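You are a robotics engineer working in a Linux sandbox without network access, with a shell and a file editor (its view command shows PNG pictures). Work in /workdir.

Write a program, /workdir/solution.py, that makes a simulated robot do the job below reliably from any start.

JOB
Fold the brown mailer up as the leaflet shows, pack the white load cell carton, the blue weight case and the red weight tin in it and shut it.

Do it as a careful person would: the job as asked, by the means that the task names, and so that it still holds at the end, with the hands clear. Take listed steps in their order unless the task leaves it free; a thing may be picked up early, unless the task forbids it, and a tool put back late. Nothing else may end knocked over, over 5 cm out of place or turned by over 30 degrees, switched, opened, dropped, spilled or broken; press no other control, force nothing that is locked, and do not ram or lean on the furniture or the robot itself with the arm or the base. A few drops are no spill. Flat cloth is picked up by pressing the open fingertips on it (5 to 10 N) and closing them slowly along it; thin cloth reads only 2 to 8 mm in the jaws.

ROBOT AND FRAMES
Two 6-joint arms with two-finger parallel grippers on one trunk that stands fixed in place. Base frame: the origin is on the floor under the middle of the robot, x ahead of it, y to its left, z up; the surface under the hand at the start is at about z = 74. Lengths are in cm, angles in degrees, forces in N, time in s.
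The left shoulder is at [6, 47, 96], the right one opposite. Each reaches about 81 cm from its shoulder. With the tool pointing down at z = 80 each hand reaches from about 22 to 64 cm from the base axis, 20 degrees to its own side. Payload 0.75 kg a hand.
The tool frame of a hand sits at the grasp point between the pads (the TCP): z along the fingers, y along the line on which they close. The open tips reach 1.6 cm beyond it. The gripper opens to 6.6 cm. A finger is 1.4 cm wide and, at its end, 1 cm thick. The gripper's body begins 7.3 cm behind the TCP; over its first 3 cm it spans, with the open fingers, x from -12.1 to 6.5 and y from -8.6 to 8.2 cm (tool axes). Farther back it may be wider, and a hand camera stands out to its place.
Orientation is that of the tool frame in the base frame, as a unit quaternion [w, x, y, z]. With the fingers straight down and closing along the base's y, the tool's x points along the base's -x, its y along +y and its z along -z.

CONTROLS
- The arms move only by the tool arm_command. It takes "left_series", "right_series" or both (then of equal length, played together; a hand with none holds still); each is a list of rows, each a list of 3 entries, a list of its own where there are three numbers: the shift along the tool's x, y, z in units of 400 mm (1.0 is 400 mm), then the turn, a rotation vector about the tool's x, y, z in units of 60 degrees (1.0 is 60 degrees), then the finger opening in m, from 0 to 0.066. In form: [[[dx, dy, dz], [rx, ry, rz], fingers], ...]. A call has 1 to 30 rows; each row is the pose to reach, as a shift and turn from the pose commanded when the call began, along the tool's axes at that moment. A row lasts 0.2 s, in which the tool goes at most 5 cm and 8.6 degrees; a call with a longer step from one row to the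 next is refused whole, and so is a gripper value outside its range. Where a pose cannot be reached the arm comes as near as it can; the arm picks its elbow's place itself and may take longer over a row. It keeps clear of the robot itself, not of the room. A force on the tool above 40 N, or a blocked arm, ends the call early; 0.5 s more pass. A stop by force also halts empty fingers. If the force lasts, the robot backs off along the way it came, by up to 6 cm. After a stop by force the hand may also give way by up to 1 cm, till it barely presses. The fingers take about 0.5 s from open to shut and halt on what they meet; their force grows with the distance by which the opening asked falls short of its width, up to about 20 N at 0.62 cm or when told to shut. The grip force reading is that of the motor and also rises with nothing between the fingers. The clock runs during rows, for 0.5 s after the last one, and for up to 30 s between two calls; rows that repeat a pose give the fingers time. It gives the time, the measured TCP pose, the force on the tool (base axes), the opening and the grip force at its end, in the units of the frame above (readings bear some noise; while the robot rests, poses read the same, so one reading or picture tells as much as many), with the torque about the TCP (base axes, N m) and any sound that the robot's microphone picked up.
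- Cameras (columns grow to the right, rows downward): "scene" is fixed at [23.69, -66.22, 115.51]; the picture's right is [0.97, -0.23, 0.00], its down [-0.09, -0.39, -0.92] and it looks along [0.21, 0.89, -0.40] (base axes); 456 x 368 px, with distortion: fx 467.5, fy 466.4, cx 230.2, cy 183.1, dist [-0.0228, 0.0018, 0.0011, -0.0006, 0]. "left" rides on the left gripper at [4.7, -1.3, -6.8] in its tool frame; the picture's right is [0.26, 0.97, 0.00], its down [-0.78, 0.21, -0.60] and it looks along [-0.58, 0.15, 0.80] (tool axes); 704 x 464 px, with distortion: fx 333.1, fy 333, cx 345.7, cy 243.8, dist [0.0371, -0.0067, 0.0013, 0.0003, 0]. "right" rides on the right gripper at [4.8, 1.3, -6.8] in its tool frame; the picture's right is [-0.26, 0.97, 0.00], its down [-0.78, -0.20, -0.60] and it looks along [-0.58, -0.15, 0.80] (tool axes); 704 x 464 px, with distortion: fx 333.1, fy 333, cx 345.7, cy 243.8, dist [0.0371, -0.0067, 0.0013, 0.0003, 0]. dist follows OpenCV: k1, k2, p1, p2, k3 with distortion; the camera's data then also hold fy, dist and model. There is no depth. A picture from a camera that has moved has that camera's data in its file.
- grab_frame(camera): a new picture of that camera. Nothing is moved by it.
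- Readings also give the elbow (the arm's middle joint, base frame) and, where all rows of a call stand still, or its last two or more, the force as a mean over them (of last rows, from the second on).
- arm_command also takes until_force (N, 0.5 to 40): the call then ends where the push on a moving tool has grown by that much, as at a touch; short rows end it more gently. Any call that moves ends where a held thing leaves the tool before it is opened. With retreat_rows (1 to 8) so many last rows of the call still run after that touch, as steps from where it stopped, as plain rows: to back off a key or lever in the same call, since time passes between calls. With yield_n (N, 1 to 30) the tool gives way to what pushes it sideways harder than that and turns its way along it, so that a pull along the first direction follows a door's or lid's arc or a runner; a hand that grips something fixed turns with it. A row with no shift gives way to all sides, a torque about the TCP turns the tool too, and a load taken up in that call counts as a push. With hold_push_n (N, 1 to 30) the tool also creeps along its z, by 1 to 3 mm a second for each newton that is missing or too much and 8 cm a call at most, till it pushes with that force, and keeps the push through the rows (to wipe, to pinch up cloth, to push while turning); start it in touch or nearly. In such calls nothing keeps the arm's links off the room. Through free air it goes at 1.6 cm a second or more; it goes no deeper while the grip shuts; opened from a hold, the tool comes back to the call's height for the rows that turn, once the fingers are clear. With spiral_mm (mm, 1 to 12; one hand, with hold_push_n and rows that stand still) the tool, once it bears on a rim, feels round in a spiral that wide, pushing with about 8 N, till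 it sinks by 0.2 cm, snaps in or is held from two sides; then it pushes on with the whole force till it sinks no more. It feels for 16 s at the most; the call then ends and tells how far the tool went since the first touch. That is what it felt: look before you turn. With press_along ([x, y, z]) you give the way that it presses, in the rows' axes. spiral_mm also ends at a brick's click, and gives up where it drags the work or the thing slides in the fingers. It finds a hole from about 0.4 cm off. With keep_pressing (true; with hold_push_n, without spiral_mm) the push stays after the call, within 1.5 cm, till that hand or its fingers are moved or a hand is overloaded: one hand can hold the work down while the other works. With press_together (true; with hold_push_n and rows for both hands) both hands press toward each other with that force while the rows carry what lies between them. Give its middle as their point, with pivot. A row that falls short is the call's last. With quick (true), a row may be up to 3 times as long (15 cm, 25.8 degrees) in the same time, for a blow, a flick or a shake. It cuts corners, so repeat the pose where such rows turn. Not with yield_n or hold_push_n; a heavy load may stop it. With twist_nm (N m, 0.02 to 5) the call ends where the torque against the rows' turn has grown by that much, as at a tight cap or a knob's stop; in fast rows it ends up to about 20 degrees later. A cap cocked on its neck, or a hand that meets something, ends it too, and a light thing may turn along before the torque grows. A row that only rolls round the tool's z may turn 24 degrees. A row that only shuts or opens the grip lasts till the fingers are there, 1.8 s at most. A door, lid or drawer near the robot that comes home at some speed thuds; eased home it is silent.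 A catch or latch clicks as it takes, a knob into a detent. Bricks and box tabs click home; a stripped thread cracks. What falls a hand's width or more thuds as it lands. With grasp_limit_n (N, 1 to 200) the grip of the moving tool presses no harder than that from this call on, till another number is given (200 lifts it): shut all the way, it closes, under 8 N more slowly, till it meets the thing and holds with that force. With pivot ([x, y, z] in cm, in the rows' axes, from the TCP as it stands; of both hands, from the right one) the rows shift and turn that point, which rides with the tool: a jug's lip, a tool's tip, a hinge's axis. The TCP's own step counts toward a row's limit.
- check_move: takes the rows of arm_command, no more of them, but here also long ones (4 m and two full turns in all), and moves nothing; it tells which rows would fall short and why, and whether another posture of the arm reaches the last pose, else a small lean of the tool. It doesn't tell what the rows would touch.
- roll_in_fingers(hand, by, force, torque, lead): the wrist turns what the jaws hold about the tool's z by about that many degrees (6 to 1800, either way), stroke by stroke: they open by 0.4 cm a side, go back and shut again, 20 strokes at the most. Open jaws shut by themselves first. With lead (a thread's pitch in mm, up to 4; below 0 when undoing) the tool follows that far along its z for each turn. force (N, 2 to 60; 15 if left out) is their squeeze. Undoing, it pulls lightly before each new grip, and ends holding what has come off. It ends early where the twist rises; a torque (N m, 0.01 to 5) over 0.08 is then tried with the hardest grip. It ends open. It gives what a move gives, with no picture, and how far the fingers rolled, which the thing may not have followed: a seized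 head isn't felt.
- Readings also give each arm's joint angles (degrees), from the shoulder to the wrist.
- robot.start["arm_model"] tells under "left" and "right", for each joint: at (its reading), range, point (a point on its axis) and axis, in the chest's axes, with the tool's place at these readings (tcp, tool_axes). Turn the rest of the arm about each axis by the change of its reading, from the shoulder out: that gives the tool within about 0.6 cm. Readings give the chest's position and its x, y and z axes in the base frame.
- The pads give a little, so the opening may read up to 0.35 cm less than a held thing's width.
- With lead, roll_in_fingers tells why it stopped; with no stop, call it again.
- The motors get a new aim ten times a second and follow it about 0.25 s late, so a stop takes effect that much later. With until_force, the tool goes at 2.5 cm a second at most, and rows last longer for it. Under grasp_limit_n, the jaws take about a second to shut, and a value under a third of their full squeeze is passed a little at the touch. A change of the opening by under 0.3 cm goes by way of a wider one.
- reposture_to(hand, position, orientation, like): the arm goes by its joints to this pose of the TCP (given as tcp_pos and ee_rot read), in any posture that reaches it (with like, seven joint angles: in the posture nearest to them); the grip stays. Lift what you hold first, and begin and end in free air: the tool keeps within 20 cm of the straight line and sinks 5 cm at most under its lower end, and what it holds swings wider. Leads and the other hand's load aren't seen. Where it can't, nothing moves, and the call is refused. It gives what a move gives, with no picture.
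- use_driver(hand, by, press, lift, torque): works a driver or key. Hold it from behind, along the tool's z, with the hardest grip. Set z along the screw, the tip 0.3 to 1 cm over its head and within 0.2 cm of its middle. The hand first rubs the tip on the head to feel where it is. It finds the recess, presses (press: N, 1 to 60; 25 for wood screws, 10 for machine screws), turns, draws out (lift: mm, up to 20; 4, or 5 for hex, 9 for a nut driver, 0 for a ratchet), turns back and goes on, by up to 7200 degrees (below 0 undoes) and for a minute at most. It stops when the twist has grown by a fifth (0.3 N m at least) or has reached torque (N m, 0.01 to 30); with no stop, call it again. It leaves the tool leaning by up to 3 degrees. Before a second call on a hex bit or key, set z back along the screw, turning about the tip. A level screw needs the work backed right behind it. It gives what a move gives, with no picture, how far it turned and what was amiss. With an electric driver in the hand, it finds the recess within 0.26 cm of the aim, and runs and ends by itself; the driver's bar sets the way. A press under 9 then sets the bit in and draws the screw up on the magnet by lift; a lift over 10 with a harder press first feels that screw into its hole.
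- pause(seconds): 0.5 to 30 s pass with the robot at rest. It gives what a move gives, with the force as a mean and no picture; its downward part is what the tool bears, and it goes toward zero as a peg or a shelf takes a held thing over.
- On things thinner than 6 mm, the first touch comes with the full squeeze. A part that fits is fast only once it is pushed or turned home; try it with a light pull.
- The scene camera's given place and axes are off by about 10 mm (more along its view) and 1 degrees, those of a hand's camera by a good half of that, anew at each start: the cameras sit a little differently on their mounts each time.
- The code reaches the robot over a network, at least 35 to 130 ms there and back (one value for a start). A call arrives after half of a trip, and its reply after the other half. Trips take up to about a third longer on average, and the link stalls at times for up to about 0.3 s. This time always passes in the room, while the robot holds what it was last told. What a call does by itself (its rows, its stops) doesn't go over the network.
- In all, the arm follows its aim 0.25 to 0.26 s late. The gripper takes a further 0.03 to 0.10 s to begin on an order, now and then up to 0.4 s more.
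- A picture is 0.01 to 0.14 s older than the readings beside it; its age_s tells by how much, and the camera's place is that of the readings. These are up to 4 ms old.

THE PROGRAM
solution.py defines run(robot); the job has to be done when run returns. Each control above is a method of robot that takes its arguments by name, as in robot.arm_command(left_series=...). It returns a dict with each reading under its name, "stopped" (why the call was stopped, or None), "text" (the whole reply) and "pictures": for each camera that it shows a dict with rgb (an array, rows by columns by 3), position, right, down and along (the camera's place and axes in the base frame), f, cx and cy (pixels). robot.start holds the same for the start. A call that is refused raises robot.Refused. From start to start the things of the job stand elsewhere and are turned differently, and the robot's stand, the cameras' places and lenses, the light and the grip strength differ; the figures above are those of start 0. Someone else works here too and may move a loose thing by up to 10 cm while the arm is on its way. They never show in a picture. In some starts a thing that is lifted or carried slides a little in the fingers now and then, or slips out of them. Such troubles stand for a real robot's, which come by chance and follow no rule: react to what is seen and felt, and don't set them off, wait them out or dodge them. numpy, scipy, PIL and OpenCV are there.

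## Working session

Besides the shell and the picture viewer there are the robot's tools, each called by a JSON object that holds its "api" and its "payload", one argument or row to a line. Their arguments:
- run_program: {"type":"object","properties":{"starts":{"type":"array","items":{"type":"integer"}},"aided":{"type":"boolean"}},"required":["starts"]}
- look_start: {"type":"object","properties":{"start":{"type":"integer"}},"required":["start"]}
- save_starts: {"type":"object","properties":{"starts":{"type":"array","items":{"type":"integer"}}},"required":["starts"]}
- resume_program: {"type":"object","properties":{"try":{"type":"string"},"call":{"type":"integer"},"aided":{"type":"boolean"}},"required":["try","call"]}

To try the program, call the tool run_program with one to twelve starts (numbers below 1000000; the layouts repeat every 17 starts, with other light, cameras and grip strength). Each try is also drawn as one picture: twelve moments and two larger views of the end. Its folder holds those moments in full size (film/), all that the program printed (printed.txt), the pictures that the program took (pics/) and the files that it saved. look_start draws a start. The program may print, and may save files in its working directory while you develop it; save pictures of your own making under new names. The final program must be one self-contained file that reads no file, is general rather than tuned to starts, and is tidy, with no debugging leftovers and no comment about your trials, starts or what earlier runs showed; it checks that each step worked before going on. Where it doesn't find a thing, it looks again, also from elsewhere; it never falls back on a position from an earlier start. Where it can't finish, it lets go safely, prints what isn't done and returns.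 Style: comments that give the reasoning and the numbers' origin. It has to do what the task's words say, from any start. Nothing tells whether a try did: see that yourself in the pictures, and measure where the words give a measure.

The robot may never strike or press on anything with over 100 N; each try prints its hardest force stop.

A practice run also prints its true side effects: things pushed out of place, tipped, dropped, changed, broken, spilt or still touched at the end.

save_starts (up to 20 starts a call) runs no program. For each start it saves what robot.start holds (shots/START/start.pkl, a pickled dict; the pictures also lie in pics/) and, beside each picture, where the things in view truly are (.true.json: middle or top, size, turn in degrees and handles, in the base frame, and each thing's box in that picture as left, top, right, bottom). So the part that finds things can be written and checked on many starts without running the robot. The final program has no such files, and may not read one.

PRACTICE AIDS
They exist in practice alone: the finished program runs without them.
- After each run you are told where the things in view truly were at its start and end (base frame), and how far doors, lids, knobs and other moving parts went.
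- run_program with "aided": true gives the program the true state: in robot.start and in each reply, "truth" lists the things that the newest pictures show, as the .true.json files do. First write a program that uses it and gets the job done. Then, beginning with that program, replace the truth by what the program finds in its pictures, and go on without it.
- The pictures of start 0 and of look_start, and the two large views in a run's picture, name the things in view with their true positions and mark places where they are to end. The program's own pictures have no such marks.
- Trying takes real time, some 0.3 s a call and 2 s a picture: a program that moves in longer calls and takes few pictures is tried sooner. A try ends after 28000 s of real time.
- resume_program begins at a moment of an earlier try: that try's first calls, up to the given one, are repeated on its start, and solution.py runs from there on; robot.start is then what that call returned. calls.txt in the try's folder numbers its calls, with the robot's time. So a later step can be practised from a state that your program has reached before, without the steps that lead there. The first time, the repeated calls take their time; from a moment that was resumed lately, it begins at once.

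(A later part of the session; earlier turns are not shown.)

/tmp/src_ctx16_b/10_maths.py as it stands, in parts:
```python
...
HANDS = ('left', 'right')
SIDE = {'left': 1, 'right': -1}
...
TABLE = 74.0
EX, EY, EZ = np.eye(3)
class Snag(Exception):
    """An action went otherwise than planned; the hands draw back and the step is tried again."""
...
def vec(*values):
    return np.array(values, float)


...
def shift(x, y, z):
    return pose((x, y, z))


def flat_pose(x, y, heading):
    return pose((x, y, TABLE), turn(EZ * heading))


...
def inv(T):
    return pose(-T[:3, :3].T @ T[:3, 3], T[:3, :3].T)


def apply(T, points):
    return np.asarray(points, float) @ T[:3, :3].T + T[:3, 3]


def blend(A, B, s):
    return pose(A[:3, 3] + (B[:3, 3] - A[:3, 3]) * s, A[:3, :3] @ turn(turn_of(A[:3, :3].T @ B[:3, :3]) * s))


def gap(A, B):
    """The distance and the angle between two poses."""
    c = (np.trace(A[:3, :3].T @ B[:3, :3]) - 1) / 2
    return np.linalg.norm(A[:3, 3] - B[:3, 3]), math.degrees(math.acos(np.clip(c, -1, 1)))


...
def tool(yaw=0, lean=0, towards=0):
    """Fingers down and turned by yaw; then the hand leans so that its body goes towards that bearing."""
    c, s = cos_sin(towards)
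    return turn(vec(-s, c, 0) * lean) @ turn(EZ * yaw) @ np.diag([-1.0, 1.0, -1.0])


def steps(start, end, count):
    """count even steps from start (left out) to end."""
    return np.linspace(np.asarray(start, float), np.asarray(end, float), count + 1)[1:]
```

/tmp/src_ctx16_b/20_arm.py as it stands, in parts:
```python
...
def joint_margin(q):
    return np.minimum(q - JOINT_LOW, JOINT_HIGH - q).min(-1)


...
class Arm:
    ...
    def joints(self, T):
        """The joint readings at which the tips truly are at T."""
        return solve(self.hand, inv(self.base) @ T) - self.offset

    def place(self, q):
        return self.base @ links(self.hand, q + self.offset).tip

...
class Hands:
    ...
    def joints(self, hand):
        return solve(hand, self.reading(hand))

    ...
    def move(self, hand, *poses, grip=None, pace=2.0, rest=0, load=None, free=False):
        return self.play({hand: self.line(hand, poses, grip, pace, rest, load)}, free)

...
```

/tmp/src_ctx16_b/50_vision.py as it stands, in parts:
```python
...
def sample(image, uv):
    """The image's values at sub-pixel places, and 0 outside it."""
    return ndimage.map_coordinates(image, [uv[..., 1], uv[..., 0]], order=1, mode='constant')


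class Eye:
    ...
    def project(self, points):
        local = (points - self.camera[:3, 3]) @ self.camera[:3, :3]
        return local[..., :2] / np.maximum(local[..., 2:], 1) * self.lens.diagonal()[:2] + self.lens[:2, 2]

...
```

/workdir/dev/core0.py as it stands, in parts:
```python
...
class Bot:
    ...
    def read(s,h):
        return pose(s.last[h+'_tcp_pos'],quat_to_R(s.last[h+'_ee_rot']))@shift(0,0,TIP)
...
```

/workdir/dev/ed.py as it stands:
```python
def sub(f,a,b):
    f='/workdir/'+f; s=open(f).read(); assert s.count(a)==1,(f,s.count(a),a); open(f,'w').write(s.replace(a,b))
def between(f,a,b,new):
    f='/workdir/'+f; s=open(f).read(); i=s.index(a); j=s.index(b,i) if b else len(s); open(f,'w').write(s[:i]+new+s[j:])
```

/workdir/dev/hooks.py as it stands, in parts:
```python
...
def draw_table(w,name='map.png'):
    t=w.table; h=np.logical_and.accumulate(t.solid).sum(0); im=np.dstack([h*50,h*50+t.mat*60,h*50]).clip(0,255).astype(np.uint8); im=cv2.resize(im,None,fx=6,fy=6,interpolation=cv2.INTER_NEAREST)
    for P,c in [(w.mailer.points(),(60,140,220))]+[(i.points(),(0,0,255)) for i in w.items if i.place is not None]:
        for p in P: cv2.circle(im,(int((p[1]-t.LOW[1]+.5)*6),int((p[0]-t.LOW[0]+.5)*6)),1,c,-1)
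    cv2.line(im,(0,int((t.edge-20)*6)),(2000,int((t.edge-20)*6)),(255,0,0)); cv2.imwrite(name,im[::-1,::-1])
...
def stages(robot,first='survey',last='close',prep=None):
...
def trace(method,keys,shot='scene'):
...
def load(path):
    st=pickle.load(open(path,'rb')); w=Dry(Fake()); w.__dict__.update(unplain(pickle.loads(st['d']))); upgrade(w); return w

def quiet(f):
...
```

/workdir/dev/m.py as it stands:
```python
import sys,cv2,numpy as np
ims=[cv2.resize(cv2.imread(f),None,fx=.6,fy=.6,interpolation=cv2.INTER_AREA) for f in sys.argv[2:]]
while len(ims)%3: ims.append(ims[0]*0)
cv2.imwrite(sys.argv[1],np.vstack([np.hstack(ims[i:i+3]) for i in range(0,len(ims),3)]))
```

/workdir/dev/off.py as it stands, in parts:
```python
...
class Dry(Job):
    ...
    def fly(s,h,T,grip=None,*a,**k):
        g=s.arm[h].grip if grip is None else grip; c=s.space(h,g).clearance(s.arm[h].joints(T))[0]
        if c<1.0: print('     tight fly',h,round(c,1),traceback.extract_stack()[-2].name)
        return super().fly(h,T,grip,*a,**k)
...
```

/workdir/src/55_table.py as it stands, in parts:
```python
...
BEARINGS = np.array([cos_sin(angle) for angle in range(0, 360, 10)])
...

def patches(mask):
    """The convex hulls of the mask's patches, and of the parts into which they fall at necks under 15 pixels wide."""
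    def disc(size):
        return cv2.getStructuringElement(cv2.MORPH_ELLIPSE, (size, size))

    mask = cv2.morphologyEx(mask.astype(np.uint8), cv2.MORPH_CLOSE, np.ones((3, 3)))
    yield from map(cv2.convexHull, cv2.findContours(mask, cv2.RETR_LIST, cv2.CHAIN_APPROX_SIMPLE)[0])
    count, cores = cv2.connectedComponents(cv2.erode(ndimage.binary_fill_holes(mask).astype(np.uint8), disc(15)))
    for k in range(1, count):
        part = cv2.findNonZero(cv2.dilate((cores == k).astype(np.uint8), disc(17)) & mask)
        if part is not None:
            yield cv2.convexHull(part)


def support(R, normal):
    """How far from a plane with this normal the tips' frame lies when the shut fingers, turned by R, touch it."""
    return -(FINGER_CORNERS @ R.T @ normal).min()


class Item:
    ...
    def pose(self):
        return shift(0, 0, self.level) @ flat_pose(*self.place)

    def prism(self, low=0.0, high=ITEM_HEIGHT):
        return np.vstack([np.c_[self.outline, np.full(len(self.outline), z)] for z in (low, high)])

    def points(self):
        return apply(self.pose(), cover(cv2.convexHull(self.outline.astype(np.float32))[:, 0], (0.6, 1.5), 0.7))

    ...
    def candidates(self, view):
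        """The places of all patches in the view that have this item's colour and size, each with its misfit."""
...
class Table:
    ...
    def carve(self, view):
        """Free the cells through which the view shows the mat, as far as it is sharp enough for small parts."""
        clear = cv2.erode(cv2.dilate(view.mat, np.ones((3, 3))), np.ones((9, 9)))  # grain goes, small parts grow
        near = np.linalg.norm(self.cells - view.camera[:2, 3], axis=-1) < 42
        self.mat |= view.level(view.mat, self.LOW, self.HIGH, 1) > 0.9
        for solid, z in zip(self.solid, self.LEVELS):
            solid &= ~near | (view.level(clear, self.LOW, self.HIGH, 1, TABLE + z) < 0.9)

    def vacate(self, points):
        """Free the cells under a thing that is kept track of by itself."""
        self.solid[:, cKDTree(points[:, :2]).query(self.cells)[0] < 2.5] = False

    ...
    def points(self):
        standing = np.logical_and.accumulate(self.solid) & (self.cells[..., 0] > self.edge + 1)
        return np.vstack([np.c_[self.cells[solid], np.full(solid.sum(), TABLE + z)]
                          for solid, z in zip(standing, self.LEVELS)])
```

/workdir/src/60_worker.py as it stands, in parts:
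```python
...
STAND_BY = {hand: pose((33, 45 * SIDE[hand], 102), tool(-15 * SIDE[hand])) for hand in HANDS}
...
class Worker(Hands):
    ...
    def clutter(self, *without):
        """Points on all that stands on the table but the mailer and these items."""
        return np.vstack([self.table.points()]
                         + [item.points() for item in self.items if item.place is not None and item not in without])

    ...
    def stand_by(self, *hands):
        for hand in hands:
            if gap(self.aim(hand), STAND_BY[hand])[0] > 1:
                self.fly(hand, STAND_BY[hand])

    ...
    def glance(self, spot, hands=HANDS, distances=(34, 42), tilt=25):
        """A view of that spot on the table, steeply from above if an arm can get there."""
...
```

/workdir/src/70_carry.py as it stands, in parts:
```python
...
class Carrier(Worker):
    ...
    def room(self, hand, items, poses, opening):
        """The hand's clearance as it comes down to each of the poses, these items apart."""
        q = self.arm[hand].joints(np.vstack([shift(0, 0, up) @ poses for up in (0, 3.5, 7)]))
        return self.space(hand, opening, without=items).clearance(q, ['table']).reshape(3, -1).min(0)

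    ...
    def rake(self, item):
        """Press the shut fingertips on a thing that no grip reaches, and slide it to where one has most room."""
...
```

View /tmp/a.png

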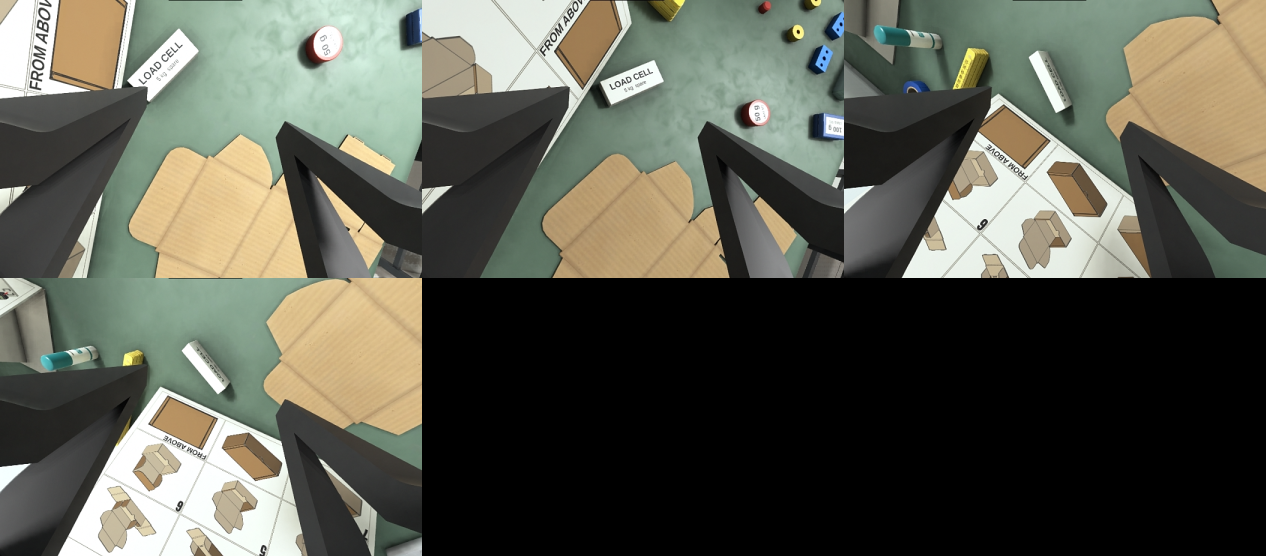

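```bash
cd /workdir; cat dev/ed.py; cat src/10_maths.py | sed -n 1,103p; grep -n "def sample" -A12 src/50_vision.py; grep -n "class Eye" -A60 src/50_vision.py | head -120
```

```text
def sub(f,a,b):
    f='/workdir/'+f; s=open(f).read(); assert s.count(a)==1,(f,s.count(a),a); open(f,'w').write(s.replace(a,b))
def between(f,a,b,new):
    f='/workdir/'+f; s=open(f).read(); i=s.index(a); j=s.index(b,i) if b else len(s); open(f,'w').write(s[:i]+new+s[j:])
"""Fold the brown mailer, pack the carton, the case and the tin in it, and shut it.

The program keeps a model of the mailer (its place and the angle of each crease) and fits it to the hand
cameras' pictures after every action. Each step is repeated until those pictures show that it worked.
Lengths are in cm, angles in degrees and forces in N. A pose is a 4 x 4 matrix, and a hand's pose is that
of its fingertips.
"""
import itertools
import math
from collections import namedtuple

import cv2
import numpy as np
from scipy import ndimage
from scipy.optimize import least_squares
from scipy.sparse.csgraph import dijkstra
from scipy.spatial import cKDTree
from scipy.spatial.distance import cdist
from scipy.spatial.transform import Rotation

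HANDS = ('left', 'right')
SIDE = {'left': 1, 'right': -1}
OTHER = {'left': 'right', 'right': 'left'}
TABLE = 74.0
EX, EY, EZ = np.eye(3)


class Snag(Exception):
    """An action went otherwise than planned; the hands draw back and the step is tried again."""


class GiveUp(Exception):
    """The job cannot be finished."""


# ---------------------------------------------------------------------------------------------- geometry

def vec(*values):
    return np.array(values, float)


def unit(v):
    return v / np.maximum(np.linalg.norm(v, axis=-1, keepdims=True), 1e-9)


def cos_sin(angle):
    return math.cos(math.radians(angle)), math.sin(math.radians(angle))


def turn(rotvec):
    """The rotation matrix of a rotation vector in degrees."""
    return cv2.Rodrigues(np.radians(np.asarray(rotvec, float)))[0]


def turn_of(R):
    return np.degrees(Rotation.from_matrix(R).as_rotvec())


def pose(p, R=np.eye(3)):
    T = np.eye(4)
    T[:3, :3], T[:3, 3] = R, p
    return T


def shift(x, y, z):
    return pose((x, y, z))


def flat_pose(x, y, heading):
    return pose((x, y, TABLE), turn(EZ * heading))


def heading_of(T):
    return math.degrees(math.atan2(T[1, 0], T[0, 0]))


def twist(v):
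    """A small correction: three angles, then three lengths."""
    return pose(v[3:], turn(v[:3]))


def inv(T):
    return pose(-T[:3, :3].T @ T[:3, 3], T[:3, :3].T)


def apply(T, points):
    return np.asarray(points, float) @ T[:3, :3].T + T[:3, 3]


def blend(A, B, s):
    return pose(A[:3, 3] + (B[:3, 3] - A[:3, 3]) * s, A[:3, :3] @ turn(turn_of(A[:3, :3].T @ B[:3, :3]) * s))


def gap(A, B):
    """The distance and the angle between two poses."""
    c = (np.trace(A[:3, :3].T @ B[:3, :3]) - 1) / 2
    return np.linalg.norm(A[:3, 3] - B[:3, 3]), math.degrees(math.acos(np.clip(c, -1, 1)))


def wrap(angle):
    return (angle + 180) % 360 - 180


9:def sample(image, uv):
10-    """The image's values at sub-pixel places, and 0 outside it."""
11-    return ndimage.map_coordinates(image, [uv[..., 1], uv[..., 0]], order=1, mode='constant')
12-
13-
14-class Eye:
15-    """A pinhole camera at a pose in the base frame."""
16-
17-    def __init__(self, lens, size, camera):
18-        self.lens, self.size, self.camera = lens, size, camera
19-
20-    def project(self, points):
21-        local = (points - self.camera[:3, 3]) @ self.camera[:3, :3]
14:class Eye:
15-    """A pinhole camera at a pose in the base frame."""
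16-
17-    def __init__(self, lens, size, camera):
18-        self.lens, self.size, self.camera = lens, size, camera
19-
20-    def project(self, points):
21-        local = (points - self.camera[:3, 3]) @ self.camera[:3, :3]
22-        return local[..., :2] / np.maximum(local[..., 2:], 1) * self.lens.diagonal()[:2] + self.lens[:2, 2]
23-
24-    def slope(self, points, normals):
25-        """How fast each point's image moves along its normal as the point moves (pixels per cm)."""
26-        uv = self.project(points)
27-        return np.stack([((self.project(points + d / 100) - uv) * normals).sum(-1) * 100 for d in np.eye(3)], -1)
28-
29-    def paint(self, corners, splits, scale=1):
30-        """The silhouette of convex polygons, scale times smaller than the picture."""
31-        mask = np.zeros((self.size[1] // scale, self.size[0] // scale), np.uint8)
32-        for polygon in np.split((((self.project(corners) + 0.5) / scale - 0.5) * 16).astype(np.int32), splits):
33-            cv2.fillConvexPoly(mask, polygon, 1, shift=4)
34-        return mask
35-
36-    def shadow(self, centres, radii):
37-        """The part of the picture that these balls hide."""
38-        mask = np.zeros(self.size[::-1], np.uint8)
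39-        depths = (centres - self.camera[:3, 3]) @ self.camera[:3, 2]
40-        for uv, depth, radius in zip(self.project(centres), depths, radii):
41-            if depth > radius + 1:
42-                cv2.circle(mask, uv.astype(int).tolist(), int(self.lens[0, 0] * radius / depth), 1, -1)
43-        return mask
44-
45-    def ground(self, uv, z=TABLE):
46-        """Where the pixels' rays meet the level z; rays above the horizon end far away."""
47-        rays = np.c_[(uv - self.lens[:2, 2]) / self.lens.diagonal()[:2], np.ones(len(uv))] @ self.camera[:3, :3].T
48-        return self.camera[:3, 3] + rays * (z - self.camera[2, 3]) / np.minimum(rays[:, 2:], -0.01)
49-
50-
51-def hues(rgb):
52-    """Log ratios of the colour channels, which keep their value in shade: red to blue, and green to these two."""
53-    r, g, b = np.moveaxis(np.log(rgb), -1, 0)
54-    return r - b, g - (r + b) / 2
55-
56-
57-def white_balance(rgb):
58-    """The channels' gains that give the mat, the greenest large thing in view, its true hues of 0 and 0.17."""
59-    warm, green = (hue[rgb[..., 1] > 50] for hue in hues(cv2.blur(rgb, (7, 7))))
60-    dull = abs(warm) < 0.5
61-    greenest = dull & (green >= np.quantile(green[dull], 0.9))
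62-    mat = (abs(warm - np.median(warm[greenest])) < 0.1) & (green > np.median(green[greenest]) - 0.06)
63-    warm, green = np.median(warm[mat]), np.median(green[mat])
64-    return np.exp([green - 0.17 - warm / 2, 0, green - 0.17 + warm / 2]).astype(np.float32)
65-
66-
67-class View(Eye):
68-    """A hand camera's picture, freed of distortion and colour cast and sorted into colours.
69-
70-    The log ratio of red to blue is 0.4 to 0.9 on the card and under 0.2 on the mat, the robot and white things.
71-    """
72-
73-    def __init__(self, picture, arm):
74-        lens = np.array([[picture['f'], 0, picture['cx']], [0, picture['fy'], picture['cy']], [0, 0, 1]])
```

```bash
cd /workdir; python - <<'E'
exec(open('dev/ed.py').read())
between('src/70_carry.py','    def rake(self, item):','    def free_places','''    def rake(self, item):
        """Hook the shut fingertips behind a thing that no grip reaches, and draw it in by 10 cm.

        It comes nearer or turns its length along the line of reach, and either will do.
        """
        hand = 'left' if item.place[1] > 0 else 'right'
        inward = math.degrees(math.atan2(47 * SIDE[hand] - item.place[1], 6 - item.place[0]))
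        view, rim, plans = self.glance(item.place, [hand]), apply(item.pose(), item.prism()), []
        taken = cKDTree(np.vstack([self.clutter(item), self.mailer.points()])[:, :2])
        for swerve in range(-60, 61, 10):
            course = flat_pose(*item.place[:2], inward + swerve)
            way, breadth = 10 * course[:3, 0], apply(inv(course), rim)[:, 1].max()
            swept = rim + steps(way / 10, way, 9)[:, None]
            if taken.query(swept[..., :2])[0].min() < 0.7 or swept[..., 0].min() < self.table.edge + 1:
                continue
            for behind, aside, lean, yaw in itertools.product(np.arange(3, 7.5, 0.5), np.linspace(-0.7, 0.7, 7),
                                                              range(24, 53, 7), (inward, inward + 180)):
                R = tool(yaw, lean, inward)
                T = pose(apply(course, (-behind, aside * breadth, support(R, EZ) + 0.4)), R)
                footing = np.c_[T[:2, 3] + 1.3 * BEARINGS, np.full(len(BEARINGS), TABLE)]
                if sample(view.mat, view.project(footing)).mean() > 0.9:  # the map of the table ends short of there
                    plans.append((abs(swerve) / 60 + abs(aside) + behind / 4 + lean / 50, T, shift(*way) @ T))
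        for _, start, end in sorted(plans, key=lambda plan: plan[0]):
            if min(self.room(hand, [], start[None], 0)[0], self.room(hand, [item], end[None], 0)[0]) > 0.4:
                self.fly(hand, shift(0, 0, 6) @ start, 0)
                self.move(hand, start, pace=0.8, rest=1)
                item.place[:2] = item.place[:2] + 0.7 * (end - start)[:2, 3]
                self.move(hand, end, pace=0.6, rest=1)
                return self.move(hand, blend(end, start, 0.1), shift(0, 0, 6) @ blend(end, start, 0.1), pace=1)
        raise Snag(f'no hand gets at the {item.name}')

''')
E
cat > /tmp/r1.py <<'E'
exec(open('/workdir/dev/off.py').read())
import json
from PIL import Image
w=load('/workdir/runs/091_start172/ck_survey.pkl')
it=w.items[0]; it.place=vec(63.5,7.2,58.5)
j=json.load(open('/workdir/runs/092_start172/pics/075_left.json')); print(j.keys())
E
python /tmp/r1.py; cat /tmp/v1.py | head -30
dev/b.sh runs/091_start172/ck_survey.pkl <<'E'
trace('rake','','right')
run=quiet(lambda robot: stages(robot,'make_room','make_room'))
E
```

```text
dict_keys(['position', 'right', 'down', 'along', 'f', 'cx', 'cy', 'fy', 'dist', 'model', 'age_s'])
exec(open('/workdir/dev/off.py').read())
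import json,glob
from PIL import Image
def view(w,p):
    d=json.load(open(p[:-3]+'json')); d['rgb']=np.array(Image.open(p).convert('RGB')); return View(d,w.arm[p.split('_')[-1][:-4]])
if __name__=='__main__':
  w=load('/workdir/runs/091_start172/ck_survey.pkl'); it=w.items[0]
  for p in sorted(glob.glob('/workdir/runs/091_start172/pics/*.png'))[22:]:
    v=view(w,p); uv=v.project(vec(63.5,7.1,TABLE+1))
    if (uv>20).all() and (uv<(680,440)).all():
        print(p[-13:],uv.round(),round(np.linalg.norm(v.camera[:3,3]-(63.5,7,74))),[(round(m,2),x.round(1)) for m,x in it.candidates(v)])
        if '081' in p:
            u,vv=uv.astype(int); cv2.imwrite('/tmp/b.png',cv2.resize((v.white[vv-70:vv+70,u-70:u+70]*255).astype(np.uint8),None,fx=3,fy=3,interpolation=0))
runs/091_start172/ck_survey.pkl resume at 45
```

{"api": "resume_program", "payload": {
  "try": "091_start172",
  "call": 45
}}

```text
start 172: the program ran to its end; ended at 424 s after 213 calls; force stops 0; side effects: none; picture: runs/093_start172/film.png
truly, at the start (base frame, cm): brown mailer middle [35.5, 30.7, 74.1], turned -105.0 degrees; white load cell carton middle [57.3, 8.0, 74.8], turned -110.0 degrees; brown mailer inside top [35.9, 30.6, 74.3], turned -105.0 degrees; blue weight case middle [28.6, -8.8, 74.8], turned 27.0 degrees; red weight tin middle [43.5, -1.4, 74.8], turned -45.0 degrees; brown mailer front wall middle [27.3, 32.9, 74.1], turned to 0.0 degrees (shut 90.0, open 0.0); brown mailer left front ear middle [30.3, 43.5, 74.1], turned to -0.0 degrees (shut 90.0, open 0.0); brown mailer left outer wall middle [38.7, 42.0, 74.1], turned to -0.0 degrees (shut 90.0, open 0.0); brown mailer left wall top middle [39.5, 45.1, 74.1], turned to 0.0 degrees (shut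 90.0, open 0.0); blue spacer middle [36.5, -19.0, 74.6], turned -86.0 degrees; brown mailer back wall middle [43.8, 28.4, 74.1], turned to -0.0 degrees (shut 90.0, open 0.0); brown mailer left back ear middle [46.6, 39.0, 74.1], turned to 0.0 degrees (shut 90.0, open 0.0); brown mailer right inner wall middle [30.7, 13.1, 74.1], turned to 0.0 degrees (shut 90.0, open 0.0); brown mailer left inner wall middle [40.4, 48.2, 74.1], turned to 0.0 degrees (shut 90.0, open 0.0); brown mailer right front ear middle [24.5, 22.3, 74.1], turned to -0.0 degrees (shut 90.0, open 0.0); thumb nut middle [44.0, -19.0, 74.7], turned 0.0 degrees
truly, at the end (base frame, cm): brown mailer middle [35.5, 30.7, 74.1], turned -105.0 degrees; white load cell carton middle [64.4, 15.7, 74.8], turned -115.0 degrees; brown mailer inside top [35.9, 30.6, 74.3], turned -105.0 degrees; blue weight case middle [28.6, -8.8, 74.8], turned 27.0 degrees; red weight tin middle [43.5, -1.4, 74.8], turned -45.0 degrees; thumb nut middle [44.0, -19.0, 74.7], turned 0.0 degrees; blue spacer middle [36.5, -19.0, 74.6], turned -86.0 degrees; overload stop middle [51.5, -19.0, 74.6], turned -90.0 degrees; brown mailer left front ear middle [30.3, 43.5, 74.1], turned to -0.0 degrees (shut 90.0, open 0.0); brown mailer left wall top middle [39.5, 45.1, 74.1], turned to 0.0 degrees (shut 90.0, open 0.0); brown mailer left outer wall middle [38.7, 42.0, 74.1], turned to -0.0 degrees (shut 90.0, open 0.0); brown mailer left inner wall middle [40.4, 48.2, 74.1], turned to 0.0 degrees (shut 90.0, open 0.0); thumb nut middle [44.0, -27.0, 74.7], turned 0.0 degrees; bubble level middle [51.5, -25.5, 74.8], turned -90.0 degrees; bar load cell middle [29.0, -23.5, 76.5], turned -90.0 degrees; blue spacer middle [36.5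, -27.5, 74.6], turned -95.0 degrees
truly, parts that move: brown mailer front wall turns from 90 (shut) to 0 (open) degrees: 0 at the start, 0 to 0 on the way, 0 at the end; brown mailer left front ear turns from 90 (shut) to 0 (open) degrees: -0 at the start, -0 to -0 on the way, -0 at the end; brown mailer left outer wall turns from 90 (shut) to 0 (open) degrees: -0 at the start, -0 to -0 on the way, -0 at the end; brown mailer left wall top turns from 90 (shut) to 0 (open) degrees: 0 at the start, 0 to 0 on the way, 0 at the end; brown mailer back wall turns from 90 (shut) to 0 (open) degrees: -0 at the start, -0 to -0 on the way, -0 at the end; brown mailer left back ear turns from 90 (shut) to 0 (open) degrees: 0 at the start, 0 to 0 on the way, 0 at the end; brown mailer right inner wall turns from 90 (shut) to 0 (open) degrees: 0 at the start, 0 to 0 on the way, 0 at the end; brown mailer left inner wall turns from 90 (shut) to 0 (open) degrees: 0 at the start, 0 to 0 on the way, 0 at the end
ove the white load cell carton aside

real 343 pic time 130
```

```bash
cd /workdir; cat runs/093_start172/log.txt | cut -c1-200; ls runs/093_start172/pics | grep png | tr '\n' ' '
```

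```text
   carry white left lean 24 skew 28 w 3.4 [57.   7.9 70.6] -> [59. 46.] 120
   found  [63.5  7.2 58.7] blue [28.5 -9.  26.8] red 
While trying to move the white load cell carton aside: the white load cell carton has moved.
   found  [63.5  7.  58.2] blue [28.5 -9.  26.8] red 
 164 rake     l [ 31.9 -21.3   0.8] e [ 0.   0.2 -0. ] F [-8  7  3] g 0.03 17 o [0 0 0] dM None 0 
 168 rake     l [ 30.  -12.1   0.9] e [-0.1 -0.4  0. ] F [ 9 -7 -4] g 0.03 17 o [2 0 0] dM None 0 
 170 rake     l [ 30.1 -12.7   6.9] e [-0.1 -0.1  0. ] F [ 0  0 -5] g 0.03 18 o [ 1 -1  1] dM None 0 
While trying to move the white load cell carton aside: the white load cell carton is nowhere to be seen.
While trying to move the white load cell carton aside: the white load cell carton is nowhere to be seen.
While trying to move the white load cell carton aside: the white load cell carton is nowhere to be seen.
While trying to move the white load cell carton aside: the white load cell carton is nowhere to be seen.
While trying to move the white load cell carton aside: the white load cell carton is nowhere to be seen.
Traceback (most recent call last):
  File "solution.py", line 2460, in stages
    getattr(w,name)()
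    ~~~~~~~~~~~~~~~^^
  File "solution.py", line 2281, in make_room
    self.pursue(f'move the {item.name} aside', lambda: aside(item),
    ~~~~~~~~~~~^^^^^^^^^^^^^^^^^^^^^^^^^^^^^^^^^^^^^^^^^^^^^^^^^^^^
  File "solution.py", line 2219, in pursue
    raise GiveUp(f'could not {aim}')
<run_path>.GiveUp: could not move the white load cell carton aside

real 343 pic time 130
061_right.png 066_left.png 068_left.png 071_left.png 074_left.png 076_left.png 079_right.png 082_left.png 090_left.png 092_left.png 094_left.png 096_left.png 100_right.png 102_right.png 106_left.png 109_right.png 112_left.png 116_right.png 118_right.png 121_left.png 125_right.png 128_left.png 132_right.png 134_right.png 136_right.png 138_right.png 142_left.png 144_left.png 147_right.png 149_right.png 152_right.png 154_right.png 157_left.png 160_right.png 162_right.png 165_right.png 167_right.png 169_right.png 171_right.png 173_right.png 175_right.png 178_right.png 181_left.png 184_right.png 186_right.png 188_right.png 192_left.png 195_right.png 198_left.png 201_right.png 203_right.png 205_right.png 208_right.png 210_right.png 212_right.png 215_left.png 218_right.png 220_right.png 224_left.png 227_right.png 230_left.png 233_right.png 235_right.png 237_right.png 240_right.png 243_left.png 245_left.png 248_right.png 250_right.png 252_right.png 254_right.png 257_right.png 259_right.png 261_right.png 264_left.png 267_right.png 270_left.png 274_right.png 276_right.png 278_right.png 280_right.png 282_right.png 285_left.png 288_right.png 290_right.png 293_right.png 295_right.png 297_right.png 
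```

```bash
cd /workdir; P=runs/093_start172/pics; python dev/m.py /tmp/a.png $P/082_left.png $P/090_left.png $P/092_left.png $P/094_left.png $P/096_left.png $P/106_left.png
```

```text
(no output)
```

View /tmp/a.png

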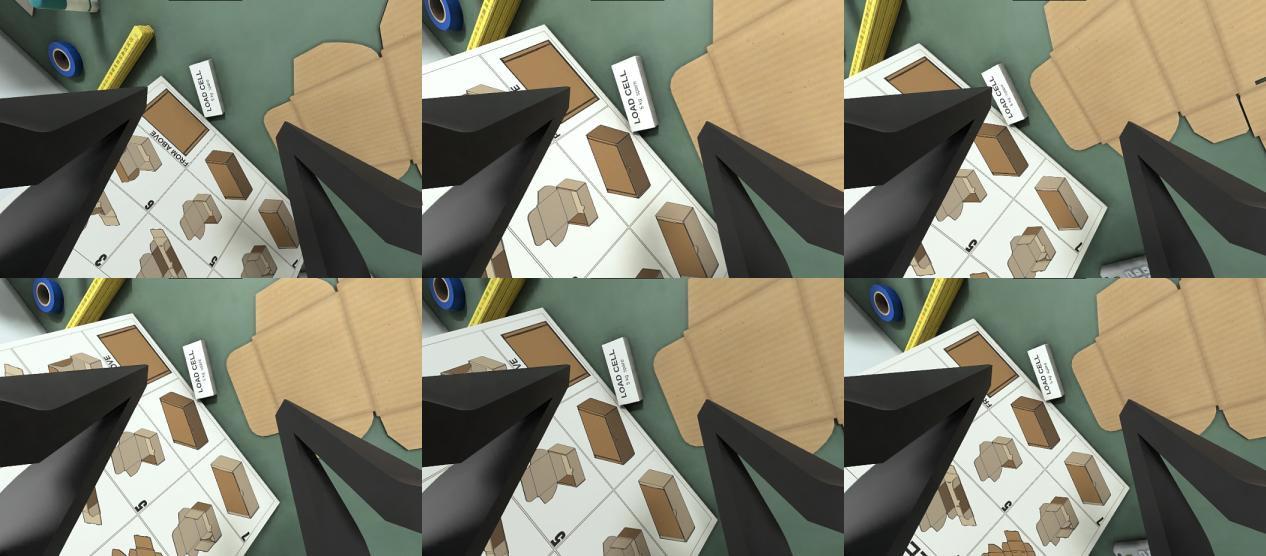

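```bash
cd /workdir; cat > /tmp/r1.py <<'E'
exec(open('/tmp/v1.py').read().split("if __name__")[0])
w=load('/workdir/runs/091_start172/ck_survey.pkl'); it=w.items[0]
ims=[]
for n in ('090','092','094','096','106'):
    v=view(w,f'/workdir/runs/093_start172/pics/{n}_left.png'); uv=v.project(vec(64.4,15.7,TABLE+1))
    print(n,uv.round(),round(np.linalg.norm(v.camera[:3,3]-(64,15,74))),[(round(m,2),x.round(1)) for m,x in it.candidates(v)])
    u,vv=uv.astype(int); ims.append(cv2.resize((v.white[vv-70:vv+70,u-70:u+70]*255).astype(np.uint8),None,fx=2,fy=2,interpolation=0))
cv2.imwrite('/tmp/b.png',np.hstack(ims))
it.place=vec(63.5,7,58.2); w.table.vacate(it.points())
v=view(w,'/workdir/runs/093_start172/pics/082_left.png')
hand='left'; inward = math.degrees(math.atan2(47 * SIDE[hand] - it.place[1], 6 - it.place[0])); rim=apply(it.pose(), it.prism())
pts=np.vstack([w.clutter(it), w.mailer.points()])[:, :2]; taken = cKDTree(pts)
for swerve in range(-60,61,10):
    course = flat_pose(*it.place[:2], inward + swerve); way, breadth = 10 * course[:3, 0], apply(inv(course), rim)[:, 1].max()
    swept = rim + steps(way / 10, way, 9)[:, None]; d,k=taken.query(swept[..., :2]); print(swerve,d.min(1).round(1),pts[k.flat[d.argmin()]].round(1))
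    res=[]
    for behind, aside, lean, yaw in itertools.product(np.arange(3, 7.5, 0.5), np.linspace(-0.7, 0.7, 7),range(24, 53, 7), (inward, inward + 180)):
        R = tool(yaw, lean, inward); T = pose(apply(course, (-behind, aside * breadth, support(R, EZ) + 0.4)), R)
        footing = np.c_[T[:2, 3] + 1.3 * BEARINGS, np.full(len(BEARINGS), TABLE)]
        if sample(v.mat, v.project(footing)).mean() > 0.9: res.append((T,(behind,round(aside,2),lean,round(yaw-inward))))
    if res:
        r=w.room(hand,[],np.array([t for t,_ in res]),0); print('    ',len(res),r.max().round(2),res[r.argmax()][1])
E
python /tmp/r1.py
```

```text
090 [357. 163.] 27 []
092 [270. 162.] 34 [(0.44, array([ 75.2,  55.2, 170.2])), (0.81, array([64.6, 15.5, 62. ])), (0.47, array([ 75.4,  55.2, 173.4]))]
094 [334. 157.] 35 []
096 [336. 161.] 31 []
106 [338. 162.] 36 [(0.92, array([ 76.9,  54.9, 192.9]))]
-60 [5.7 5.1 4.7 4.3 4.1 3.4 2.8 2.4 2.1] [60.8 18.3]
     300 -0.16 (np.float64(5.0), np.float64(0.7), 38, 0)
-50 [5.4 4.7 4.1 3.5 3.1 2.6 1.8 1.  0.5] [60.6 17.9]
     350 -0.27 (np.float64(5.0), np.float64(0.7), 38, 180)
-40 [5.2 4.3 3.5 2.8 2.2 1.6 1.1 0.3 0.2] [61.6 21.1]
     290 -0.26 (np.float64(5.0), np.float64(-0.23), 52, 180)
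-30 [5.1 4.1 3.2 2.3 1.5 0.7 0.1 0.4 0.2] [60.9 18.7]
     260 -0.28 (np.float64(5.5), np.float64(0.0), 52, 180)
-20 [5.  4.  3.1 2.1 1.1 0.2 0.4 0.2 0.3] [60.4 17.5]
     210 -0.29 (np.float64(5.5), np.float64(0.23), 52, 180)
-10 [5.  4.  3.1 2.1 1.1 0.2 0.3 0.2 0.1] [57.1 18.6]
     200 -0.28 (np.float64(5.0), np.float64(0.47), 52, 180)
0 [5.1 4.2 3.3 2.5 1.7 1.1 0.5 0.3 0.1] [56.2 17.2]
     140 -0.26 (np.float64(4.5), np.float64(0.7), 52, 180)
10 [5.3 4.5 3.8 3.1 2.5 2.1 1.9 1.7 1.3] [55.  17.1]
     110 -0.25 (np.float64(4.0), np.float64(0.7), 52, 180)
20 [5.5 4.9 4.3 3.8 3.5 3.3 3.3 2.9 2. ] [53.2 15.5]
     70 -0.25 (np.float64(3.5), np.float64(0.7), 52, 180)
30 [5.8 5.3 4.9 4.6 4.5 4.5 4.4 3.6 2.7] [52.2 14.1]
     30 -0.32 (np.float64(3.0), np.float64(0.7), 52, 180)
40 [6.1 5.8 5.6 5.5 5.6 5.7 5.2 4.5 3.7] [51.5 13. ]
     10 -0.26 (np.float64(3.0), np.float64(0.7), 52, 180)
50 [6.4 6.3 6.3 6.4 6.6 6.9 6.2 5.6 5.2] [51.5 13. ]
60 [6.8 6.8 6.9 7.2 7.5 7.9 7.2 6.2 5.2] [45.6 -1.2]
```

View /tmp/b.png

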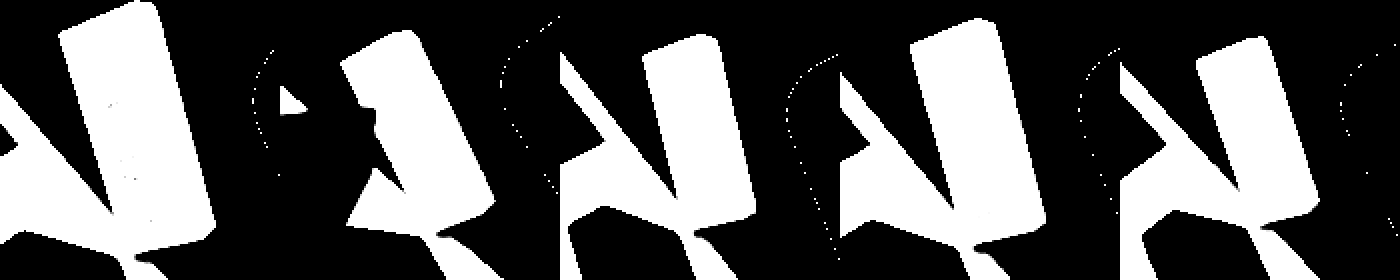

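```bash
cd /workdir; python - <<'E'
exec(open('dev/ed.py').read())
between('src/55_table.py','def patches(mask):','def support','''def patches(mask):
    """The convex hulls of the mask's patches, and of the parts into which they fall at necks.

    The white carton may touch the white leaflet; from 38 cm it is 30 pixels wide, so a neck is anything less.
    """
    def disc(size):
        return cv2.getStructuringElement(cv2.MORPH_ELLIPSE, (size, size))

    mask = cv2.morphologyEx(mask.astype(np.uint8), cv2.MORPH_CLOSE, np.ones((3, 3)))
    yield from map(cv2.convexHull, cv2.findContours(mask, cv2.RETR_LIST, cv2.CHAIN_APPROX_SIMPLE)[0])
    for neck in (15, 29):
        count, cores = cv2.connectedComponents(cv2.erode(ndimage.binary_fill_holes(mask).astype(np.uint8), disc(neck)))
        for k in range(1, count):
            part = cv2.findNonZero(cv2.dilate((cores == k).astype(np.uint8), disc(neck + neck // 10 * 2)) & mask)
            if part is not None:
                yield cv2.convexHull(part)


''')
E
cat > /tmp/r1.py <<'E'
exec(open('/tmp/v1.py').read().split("if __name__")[0])
w=load('/workdir/runs/091_start172/ck_survey.pkl'); it=w.items[0]
for n in ('090','092','094','096','106'):
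    v=view(w,f'/workdir/runs/093_start172/pics/{n}_left.png'); uv=v.project(vec(64.4,15.7,TABLE+1))
    print(n,uv.round(),round(np.linalg.norm(v.camera[:3,3]-(64,15,74))),[(round(m,2),x.round(1)) for m,x in it.candidates(v)])
for h in HANDS: w.arm[h].q=w.arm[h].joints(STAND_BY[h])
for n in ('066','068','071','074','076','082'):
    v=view(w,f'/workdir/runs/093_start172/pics/{n}_left.png'); w.table.carve(v)
it.place=vec(63.5,7,58.2); w.table.vacate(it.points()); draw_table(w,'/tmp/b.png')
hand='left'; inward = math.degrees(math.atan2(47 * SIDE[hand] - it.place[1], 6 - it.place[0])); rim=apply(it.pose(), it.prism())
for swerve in range(-60,61,10):
    course = flat_pose(*it.place[:2], inward + swerve); way, breadth = 10 * course[:3, 0], apply(inv(course), rim)[:, 1].max()
    res=[]
    for behind, aside, lean, yaw in itertools.product(np.arange(3, 7.5, 0.5), np.linspace(-0.7, 0.7, 7),range(24, 53, 7), (inward, inward + 180)):
        R = tool(yaw, lean, inward); T = pose(apply(course, (-behind, aside * breadth, support(R, EZ) + 0.4)), R)
        footing = np.c_[T[:2, 3] + 1.3 * BEARINGS, np.full(len(BEARINGS), TABLE)]
        if sample(v.mat, v.project(footing)).mean() > 0.9: res.append((T,(float(behind),round(float(aside),2),lean,round(yaw-inward))))
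    if res:
        Ts=np.array([t for t,_ in res]); r=w.room(hand,[],Ts,0); r2=w.room(hand,[it],Ts,0); k=r.argmax(); print(swerve,len(res),r.max().round(2),res[k][1],Ts[k,:3,3].round(1),'without item',r2[k].round(2),r2.max().round(2),'joints',(joint_margin(w.arm[hand].joints(Ts[k]))/3).round(2))
E
python /tmp/r1.py
```

```text
090 [357. 163.] 27 [(0.18, array([64.5, 15.5, 62.3]))]
092 [270. 162.] 34 [(0.44, array([ 75.2,  55.2, 170.2])), (0.81, array([64.6, 15.5, 62. ])), (0.47, array([ 75.4,  55.2, 173.4])), (0.39, array([64.7, 15.5, 59.8])), (0.98, array([ 82.7,  -7. , 148.2])), (1.66, array([82.3, 18. ,  3.8]))]
094 [334. 157.] 35 [(0.13, array([64.4, 15.4, 63.5]))]
096 [336. 161.] 31 [(0.12, array([64.5, 15.4, 62.8]))]
106 [338. 162.] 36 [(0.92, array([ 76.9,  54.9, 192.9])), (0.18, array([64.5, 15.4, 62. ]))]
-60 300 1.25 (7.0, 0.7, 45, 180) [60.5  0.2 74.9] without item 1.49 1.77 joints 1.79
-50 350 0.9 (7.0, 0.7, 45, 180) [61.4 -0.2 74.9] without item 0.9 1.49 joints 0.9
-40 290 0.4 (6.0, 0.7, 45, 180) [62.1  0.4 74.9] without item 0.73 1.49 joints 0.73
-30 260 0.15 (6.5, 0.7, 52, 180) [63.4 -0.3 75. ] without item 0.25 0.74 joints 0.26
-20 210 -0.27 (5.5, 0.47, 52, 180) [64.9  1.2 75. ] without item 0.05 0.25 joints 0.05
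-10 200 -0.27 (5.0, 0.7, 52, 180) [64.7  1.2 75. ] without item 0.1 0.25 joints 0.1
0 140 -0.26 (4.5, 0.7, 52, 180) [65.4  1.9 75. ] without item 0.01 0.25 joints 0.01
10 110 -0.25 (4.0, 0.7, 52, 180) [65.8  2.4 75. ] without item 0.05 0.25 joints 0.05
20 70 -0.25 (3.5, 0.7, 52, 180) [66.   2.9 75. ] without item 0.16 0.25 joints 0.16
30 30 -0.32 (3.0, 0.7, 52, 180) [66.2  3.5 75. ] without item 0.25 0.25 joints 0.35
40 10 -0.26 (3.0, 0.7, 52, 180) [66.8  4.1 75. ] without item 0.25 0.25 joints 0.27
```

```bash
cd /workdir; python - <<'E'
exec(open('dev/ed.py').read())
between('src/70_carry.py','    def rake(self, item):','    def free_places','''    def rake(self, item):
        """Set the shut fingertips down behind a thing that no grip reaches, and slide it to where one does."""
        view, rim, plans = self.glance(item.place), apply(item.pose(), item.prism()), []
        self.stand_by(*HANDS)
        taken = cKDTree(np.vstack([self.clutter(item), self.mailer.points()])[:, :2])
        grips = item.pose() @ [grip.pose for grip in item.grips(36)]
        for hand, ahead, length in itertools.product(HANDS, np.c_[BEARINGS, np.zeros(len(BEARINGS))], (8, 12)):
            swept = (rim + steps(ahead, (length - 1) * ahead, length)[:, None])[..., :2]
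            if ahead[0] > 0 or taken.query(swept)[0].min() < 0.7 or swept[..., 0].min() < self.table.edge + 1:
                continue
            inward = math.degrees(math.atan2(47 * SIDE[hand] - item.place[1], 6 - item.place[0]))
            turns = [tool(inward + yaw, lean, inward) for yaw in (0, 180) for lean in range(24, 53, 7)]
            starts = np.array([pose(vec(*item.place[:2], TABLE + support(R, EZ) + 0.4) - behind * ahead, R)
                               for behind in np.arange(3, 8, 0.5) for R in turns])
            way = shift(*length * ahead)
            room = np.minimum(self.room(hand, [], starts, 0), self.room(hand, [item], way @ starts, 0))
            # The map of the table ends short of the leaflet, so the picture has to show mat under the fingertips.
            footing = (starts[:, None, :3, 3] + 1.3 * np.c_[BEARINGS, BEARINGS[:, 0]]) * (1, 1, 0) + TABLE * EZ
            room[sample(view.mat, view.project(footing)).mean(1) < 0.9] = 0
            ease = max(self.room(picker, [item], way @ grips, item.opening).max() for picker in HANDS)
            plans += [(min(ease, 1.5) + starts[k, :3, 3] @ ahead - item.place[:2] @ ahead[:2] - length / 20, hand, starts[k], way)
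                      for k in np.flatnonzero(room > 0.2) if ease > 0.3]
        if not plans:
            raise Snag(f'no hand gets at the {item.name}')
        _, hand, start, way = max(plans, key=lambda plan: plan[0])
        self.fly(hand, shift(0, 0, 6) @ start, 0)
        self.move(hand, start, pace=0.8, rest=1)
        item.place[:2] += 0.8 * way[:2, 3]
        self.move(hand, way @ start, pace=0.6, rest=1)
        clear = blend(way @ start, start, 0.1)
        self.move(hand, clear, shift(0, 0, 6) @ clear, pace=1)

''')
E
cat > /tmp/r1.py <<'E'
exec(open('/tmp/v1.py').read().split("if __name__")[0])
w=load('/workdir/runs/091_start172/ck_survey.pkl'); it=w.items[0]
for h in HANDS: w.arm[h].q=w.arm[h].joints(STAND_BY[h])
for n in ('066','068','071','074','076','082'):
    v=view(w,f'/workdir/runs/093_start172/pics/{n}_left.png'); w.table.carve(v)
it.place=vec(63.5,7,58.2); w.table.vacate(it.points())
w.glance=lambda *a: v
import builtins
def mx(*a,**k):
    if k and isinstance(a[0],list) and len(a[0][0])==4:
        seen=set()
        for p in sorted(a[0],key=lambda p:-p[0]):
            key=(p[1],*p[3][:2,3].round(1))
            if key not in seen: seen.add(key); print(round(p[0],2),p[1],p[2][:3,3].round(1),p[3][:2,3].round(1),round(np.degrees(np.arccos(-p[2][2,2]))))
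    return builtins.max(*a,**k)
max=mx
t=time.time(); w.rake(it); print(it.place,time.time()-t)
E
python /tmp/r1.py
```

```text
-5.6 left [66.8 12.6 74.9] [ -6.  -10.4] 45
-6.28 left [65.7 13.1 74.8] [ -4.1 -11.3] 38
[58.7  -1.31 58.2 ] 3.6696436405181885
```

```bash
cd /workdir; python - <<'E'
exec(open('dev/ed.py').read())
sub('src/70_carry.py','''            plans += [(min(ease, 1.5) + starts[k, :3, 3] @ ahead - item.place[:2] @ ahead[:2] - length / 20, hand, starts[k], way)
                      for k in np.flatnonzero(room > 0.2) if ease > 0.3]
''','''            plans += [(min(ease, 1.5) - gap(start, item.pose())[0] - length / 20, hand, start, way)
                      for start in starts[room > 0.2] if ease > 0.3]
''')
E
dev/b.sh runs/091_start172/ck_survey.pkl <<'E'
trace('rake','','right')
run=quiet(lambda robot: stages(robot,'make_room','make_room'))
E
```

```text
runs/091_start172/ck_survey.pkl resume at 45
```

{"api": "resume_program", "payload": {
  "try": "091_start172",
  "call": 45
}}

```text
start 172: the program ran to its end; ended at 309 s after 85 calls; force stops 0; side effects: none; picture: runs/094_start172/film.png
truly, at the start (base frame, cm): brown mailer middle [35.5, 30.7, 74.1], turned -105.0 degrees; white load cell carton middle [57.3, 8.0, 74.8], turned -110.0 degrees; brown mailer inside top [35.9, 30.6, 74.3], turned -105.0 degrees; blue weight case middle [28.6, -8.8, 74.8], turned 27.0 degrees; red weight tin middle [43.5, -1.4, 74.8], turned -45.0 degrees; brown mailer front wall middle [27.3, 32.9, 74.1], turned to 0.0 degrees (shut 90.0, open 0.0); brown mailer left front ear middle [30.3, 43.5, 74.1], turned to -0.0 degrees (shut 90.0, open 0.0); brown mailer left outer wall middle [38.7, 42.0, 74.1], turned to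 -0.0 degrees (shut 90.0, open 0.0); brown mailer left wall top middle [39.5, 45.1, 74.1], turned to 0.0 degrees (shut 90.0, open 0.0); blue spacer middle [36.5, -19.0, 74.6], turned -86.0 degrees; brown mailer back wall middle [43.8, 28.4, 74.1], turned to -0.0 degrees (shut 90.0, open 0.0); brown mailer left back ear middle [46.6, 39.0, 74.1], turned to 0.0 degrees (shut 90.0, open 0.0); brown mailer right inner wall middle [30.7, 13.1, 74.1], turned to 0.0 degrees (shut 90.0, open 0.0); brown mailer left inner wall middle [40.4, 48.2, 74.1], turned to 0.0 degrees (shut 90.0, open 0.0); brown mailer right front ear middle [24.5, 22.3, 74.1], turned to -0.0 degrees (shut 90.0, open 0.0); thumb nut middle [44.0, -19.0, 74.7], turned 0.0 degrees
truly, at the end (base frame, cm): brown mailer middle [35.5, 30.7, 74.1], turned -105.0 degrees; white load cell carton middle [54.8, 46.4, 74.8], turned 0.0 degrees; blue weight case middle [48.3, 55.4, 74.8], turned 120.0 degrees; red weight tin middle [58.9, 55.1, 74.8], turned 20.0 degrees; calculator middle [73.5, 59.0, 75.0], turned -97.0 degrees; brown mailer left lid wing middle [54.6, 35.6, 74.1], turned to 0.0 degrees (shut 90.0, open 0.0); brown mailer left back ear middle [46.6, 39.0, 74.1], turned to 0.0 degrees (shut 90.0, open 0.0); brown mailer left inner wall middle [40.4, 48.2, 74.1], turned to 0.0 degrees (shut 90.0, open 0.0); balance base middle [36.5, -47.0, 76.8], turned -90.0 degrees; brown mailer left wall top middle [39.5, 45.1, 74.1], turned to 0.0 degrees (shut 90.0, open 0.0); brown mailer left outer wall middle [38.7, 42.0, 74.1], turned to -0.0 degrees (shut 90.0, open 0.0); blue spacer middle [36.5, -27.5, 74.6], turned -95.0 degrees; pan pad middle [51.5, -41.5, 74.9], turned -90.0 degrees; pan pad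 middle [52.1, -46.5, 74.9], turned -90.0 degrees; brown mailer lid middle [51.9, 26.2, 74.1], turned to -0.0 degrees (shut 90.0, open 0.0); brown mailer back wall middle [43.8, 28.4, 74.1], turned to -0.0 degrees (shut 90.0, open 0.0)
truly, parts that move: brown mailer front wall turns from 90 (shut) to 0 (open) degrees: 0 at the start, 0 to 0 on the way, 0 at the end; brown mailer left front ear turns from 90 (shut) to 0 (open) degrees: -0 at the start, -0 to -0 on the way, -0 at the end; brown mailer left outer wall turns from 90 (shut) to 0 (open) degrees: -0 at the start, -0 to -0 on the way, -0 at the end; brown mailer left wall top turns from 90 (shut) to 0 (open) degrees: 0 at the start, 0 to 0 on the way, 0 at the end; brown mailer back wall turns from 90 (shut) to 0 (open) degrees: -0 at the start, -0 to -0 on the way, -0 at the end; brown mailer left back ear turns from 90 (shut) to 0 (open) degrees: 0 at the start, 0 to 0 on the way, 0 at the end; brown mailer right inner wall turns from 90 (shut) to 0 (open) degrees: 0 at the start, 0 to 0 on the way, 0 at the end; brown mailer left inner wall turns from 90 (shut) to 0 (open) degrees: 0 at the start, 0 to 0 on the way, 0 at the end
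KPT make_room 130 t 309 pics 20 cpu 37
real 182 pic time 29
```

```bash
cd /workdir; cat runs/094_start172/log.txt | cut -c1-200
```

```text
   carry white left lean 24 skew 28 w 3.4 [57.   7.9 70.6] -> [59. 46.] 120
   found  [63.6  7.2 58.4] blue [28.5 -9.  26.8] red 
While trying to move the white load cell carton aside: the white load cell carton has moved.
   found  [63.5  7.  58.3] blue [28.5 -9.  26.8] red 
 154 rake     l [34.9 -8.9  1. ] e [ 0.  -0.1  0.1] F [-9  3  4] g 0.0 17 o [0 1 0] dM None 0 
 159 rake     l [ 32.1 -20.2   1. ] e [0.3 0.3 0.1] F [-6  7  4] g 0.0 17 o [0 0 0] dM None 0 
 161 rake     l [ 32.4 -19.1   7.3] e [0.2 0.2 0.4] F [10 -7 -4] g 0.0 18 o [0 1 0] dM None 0 
   found  [58.1 -1.7 55.7] blue [28.5 -9.  26.8] red 
   carry white right lean 36 skew 0 w 3.4 [58.1 -1.7 55.7] -> [35.  -3.5] 120
   found  [ 35.1  -3.7 118.9] blue [28.5 -9.  26.8] r
   carry white left lean 0 skew 0 w 3.4 [ 35.1  -3.7 118.9] -> [54.5 46. ] 180
   found  [54.8 46.1  0.1] blue [28.5 -9.  26.8] red 
   carry blue left lean 6 skew 0 w 5.6 [28.5 -9.  26.8] -> [48.5 55. ] 120
   found  [ 48.3  55.  120.6] red [43.5 -1.6 80.2]
   carry red left lean 12 skew 0 w 4.4 [43.5 -1.6 80.2] -> [59. 55.] 150
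   found  [59.  54.8 55.9]
CKPT make_room 130 t 309 pics 20 cpu 37
real 182 pic time 29
```

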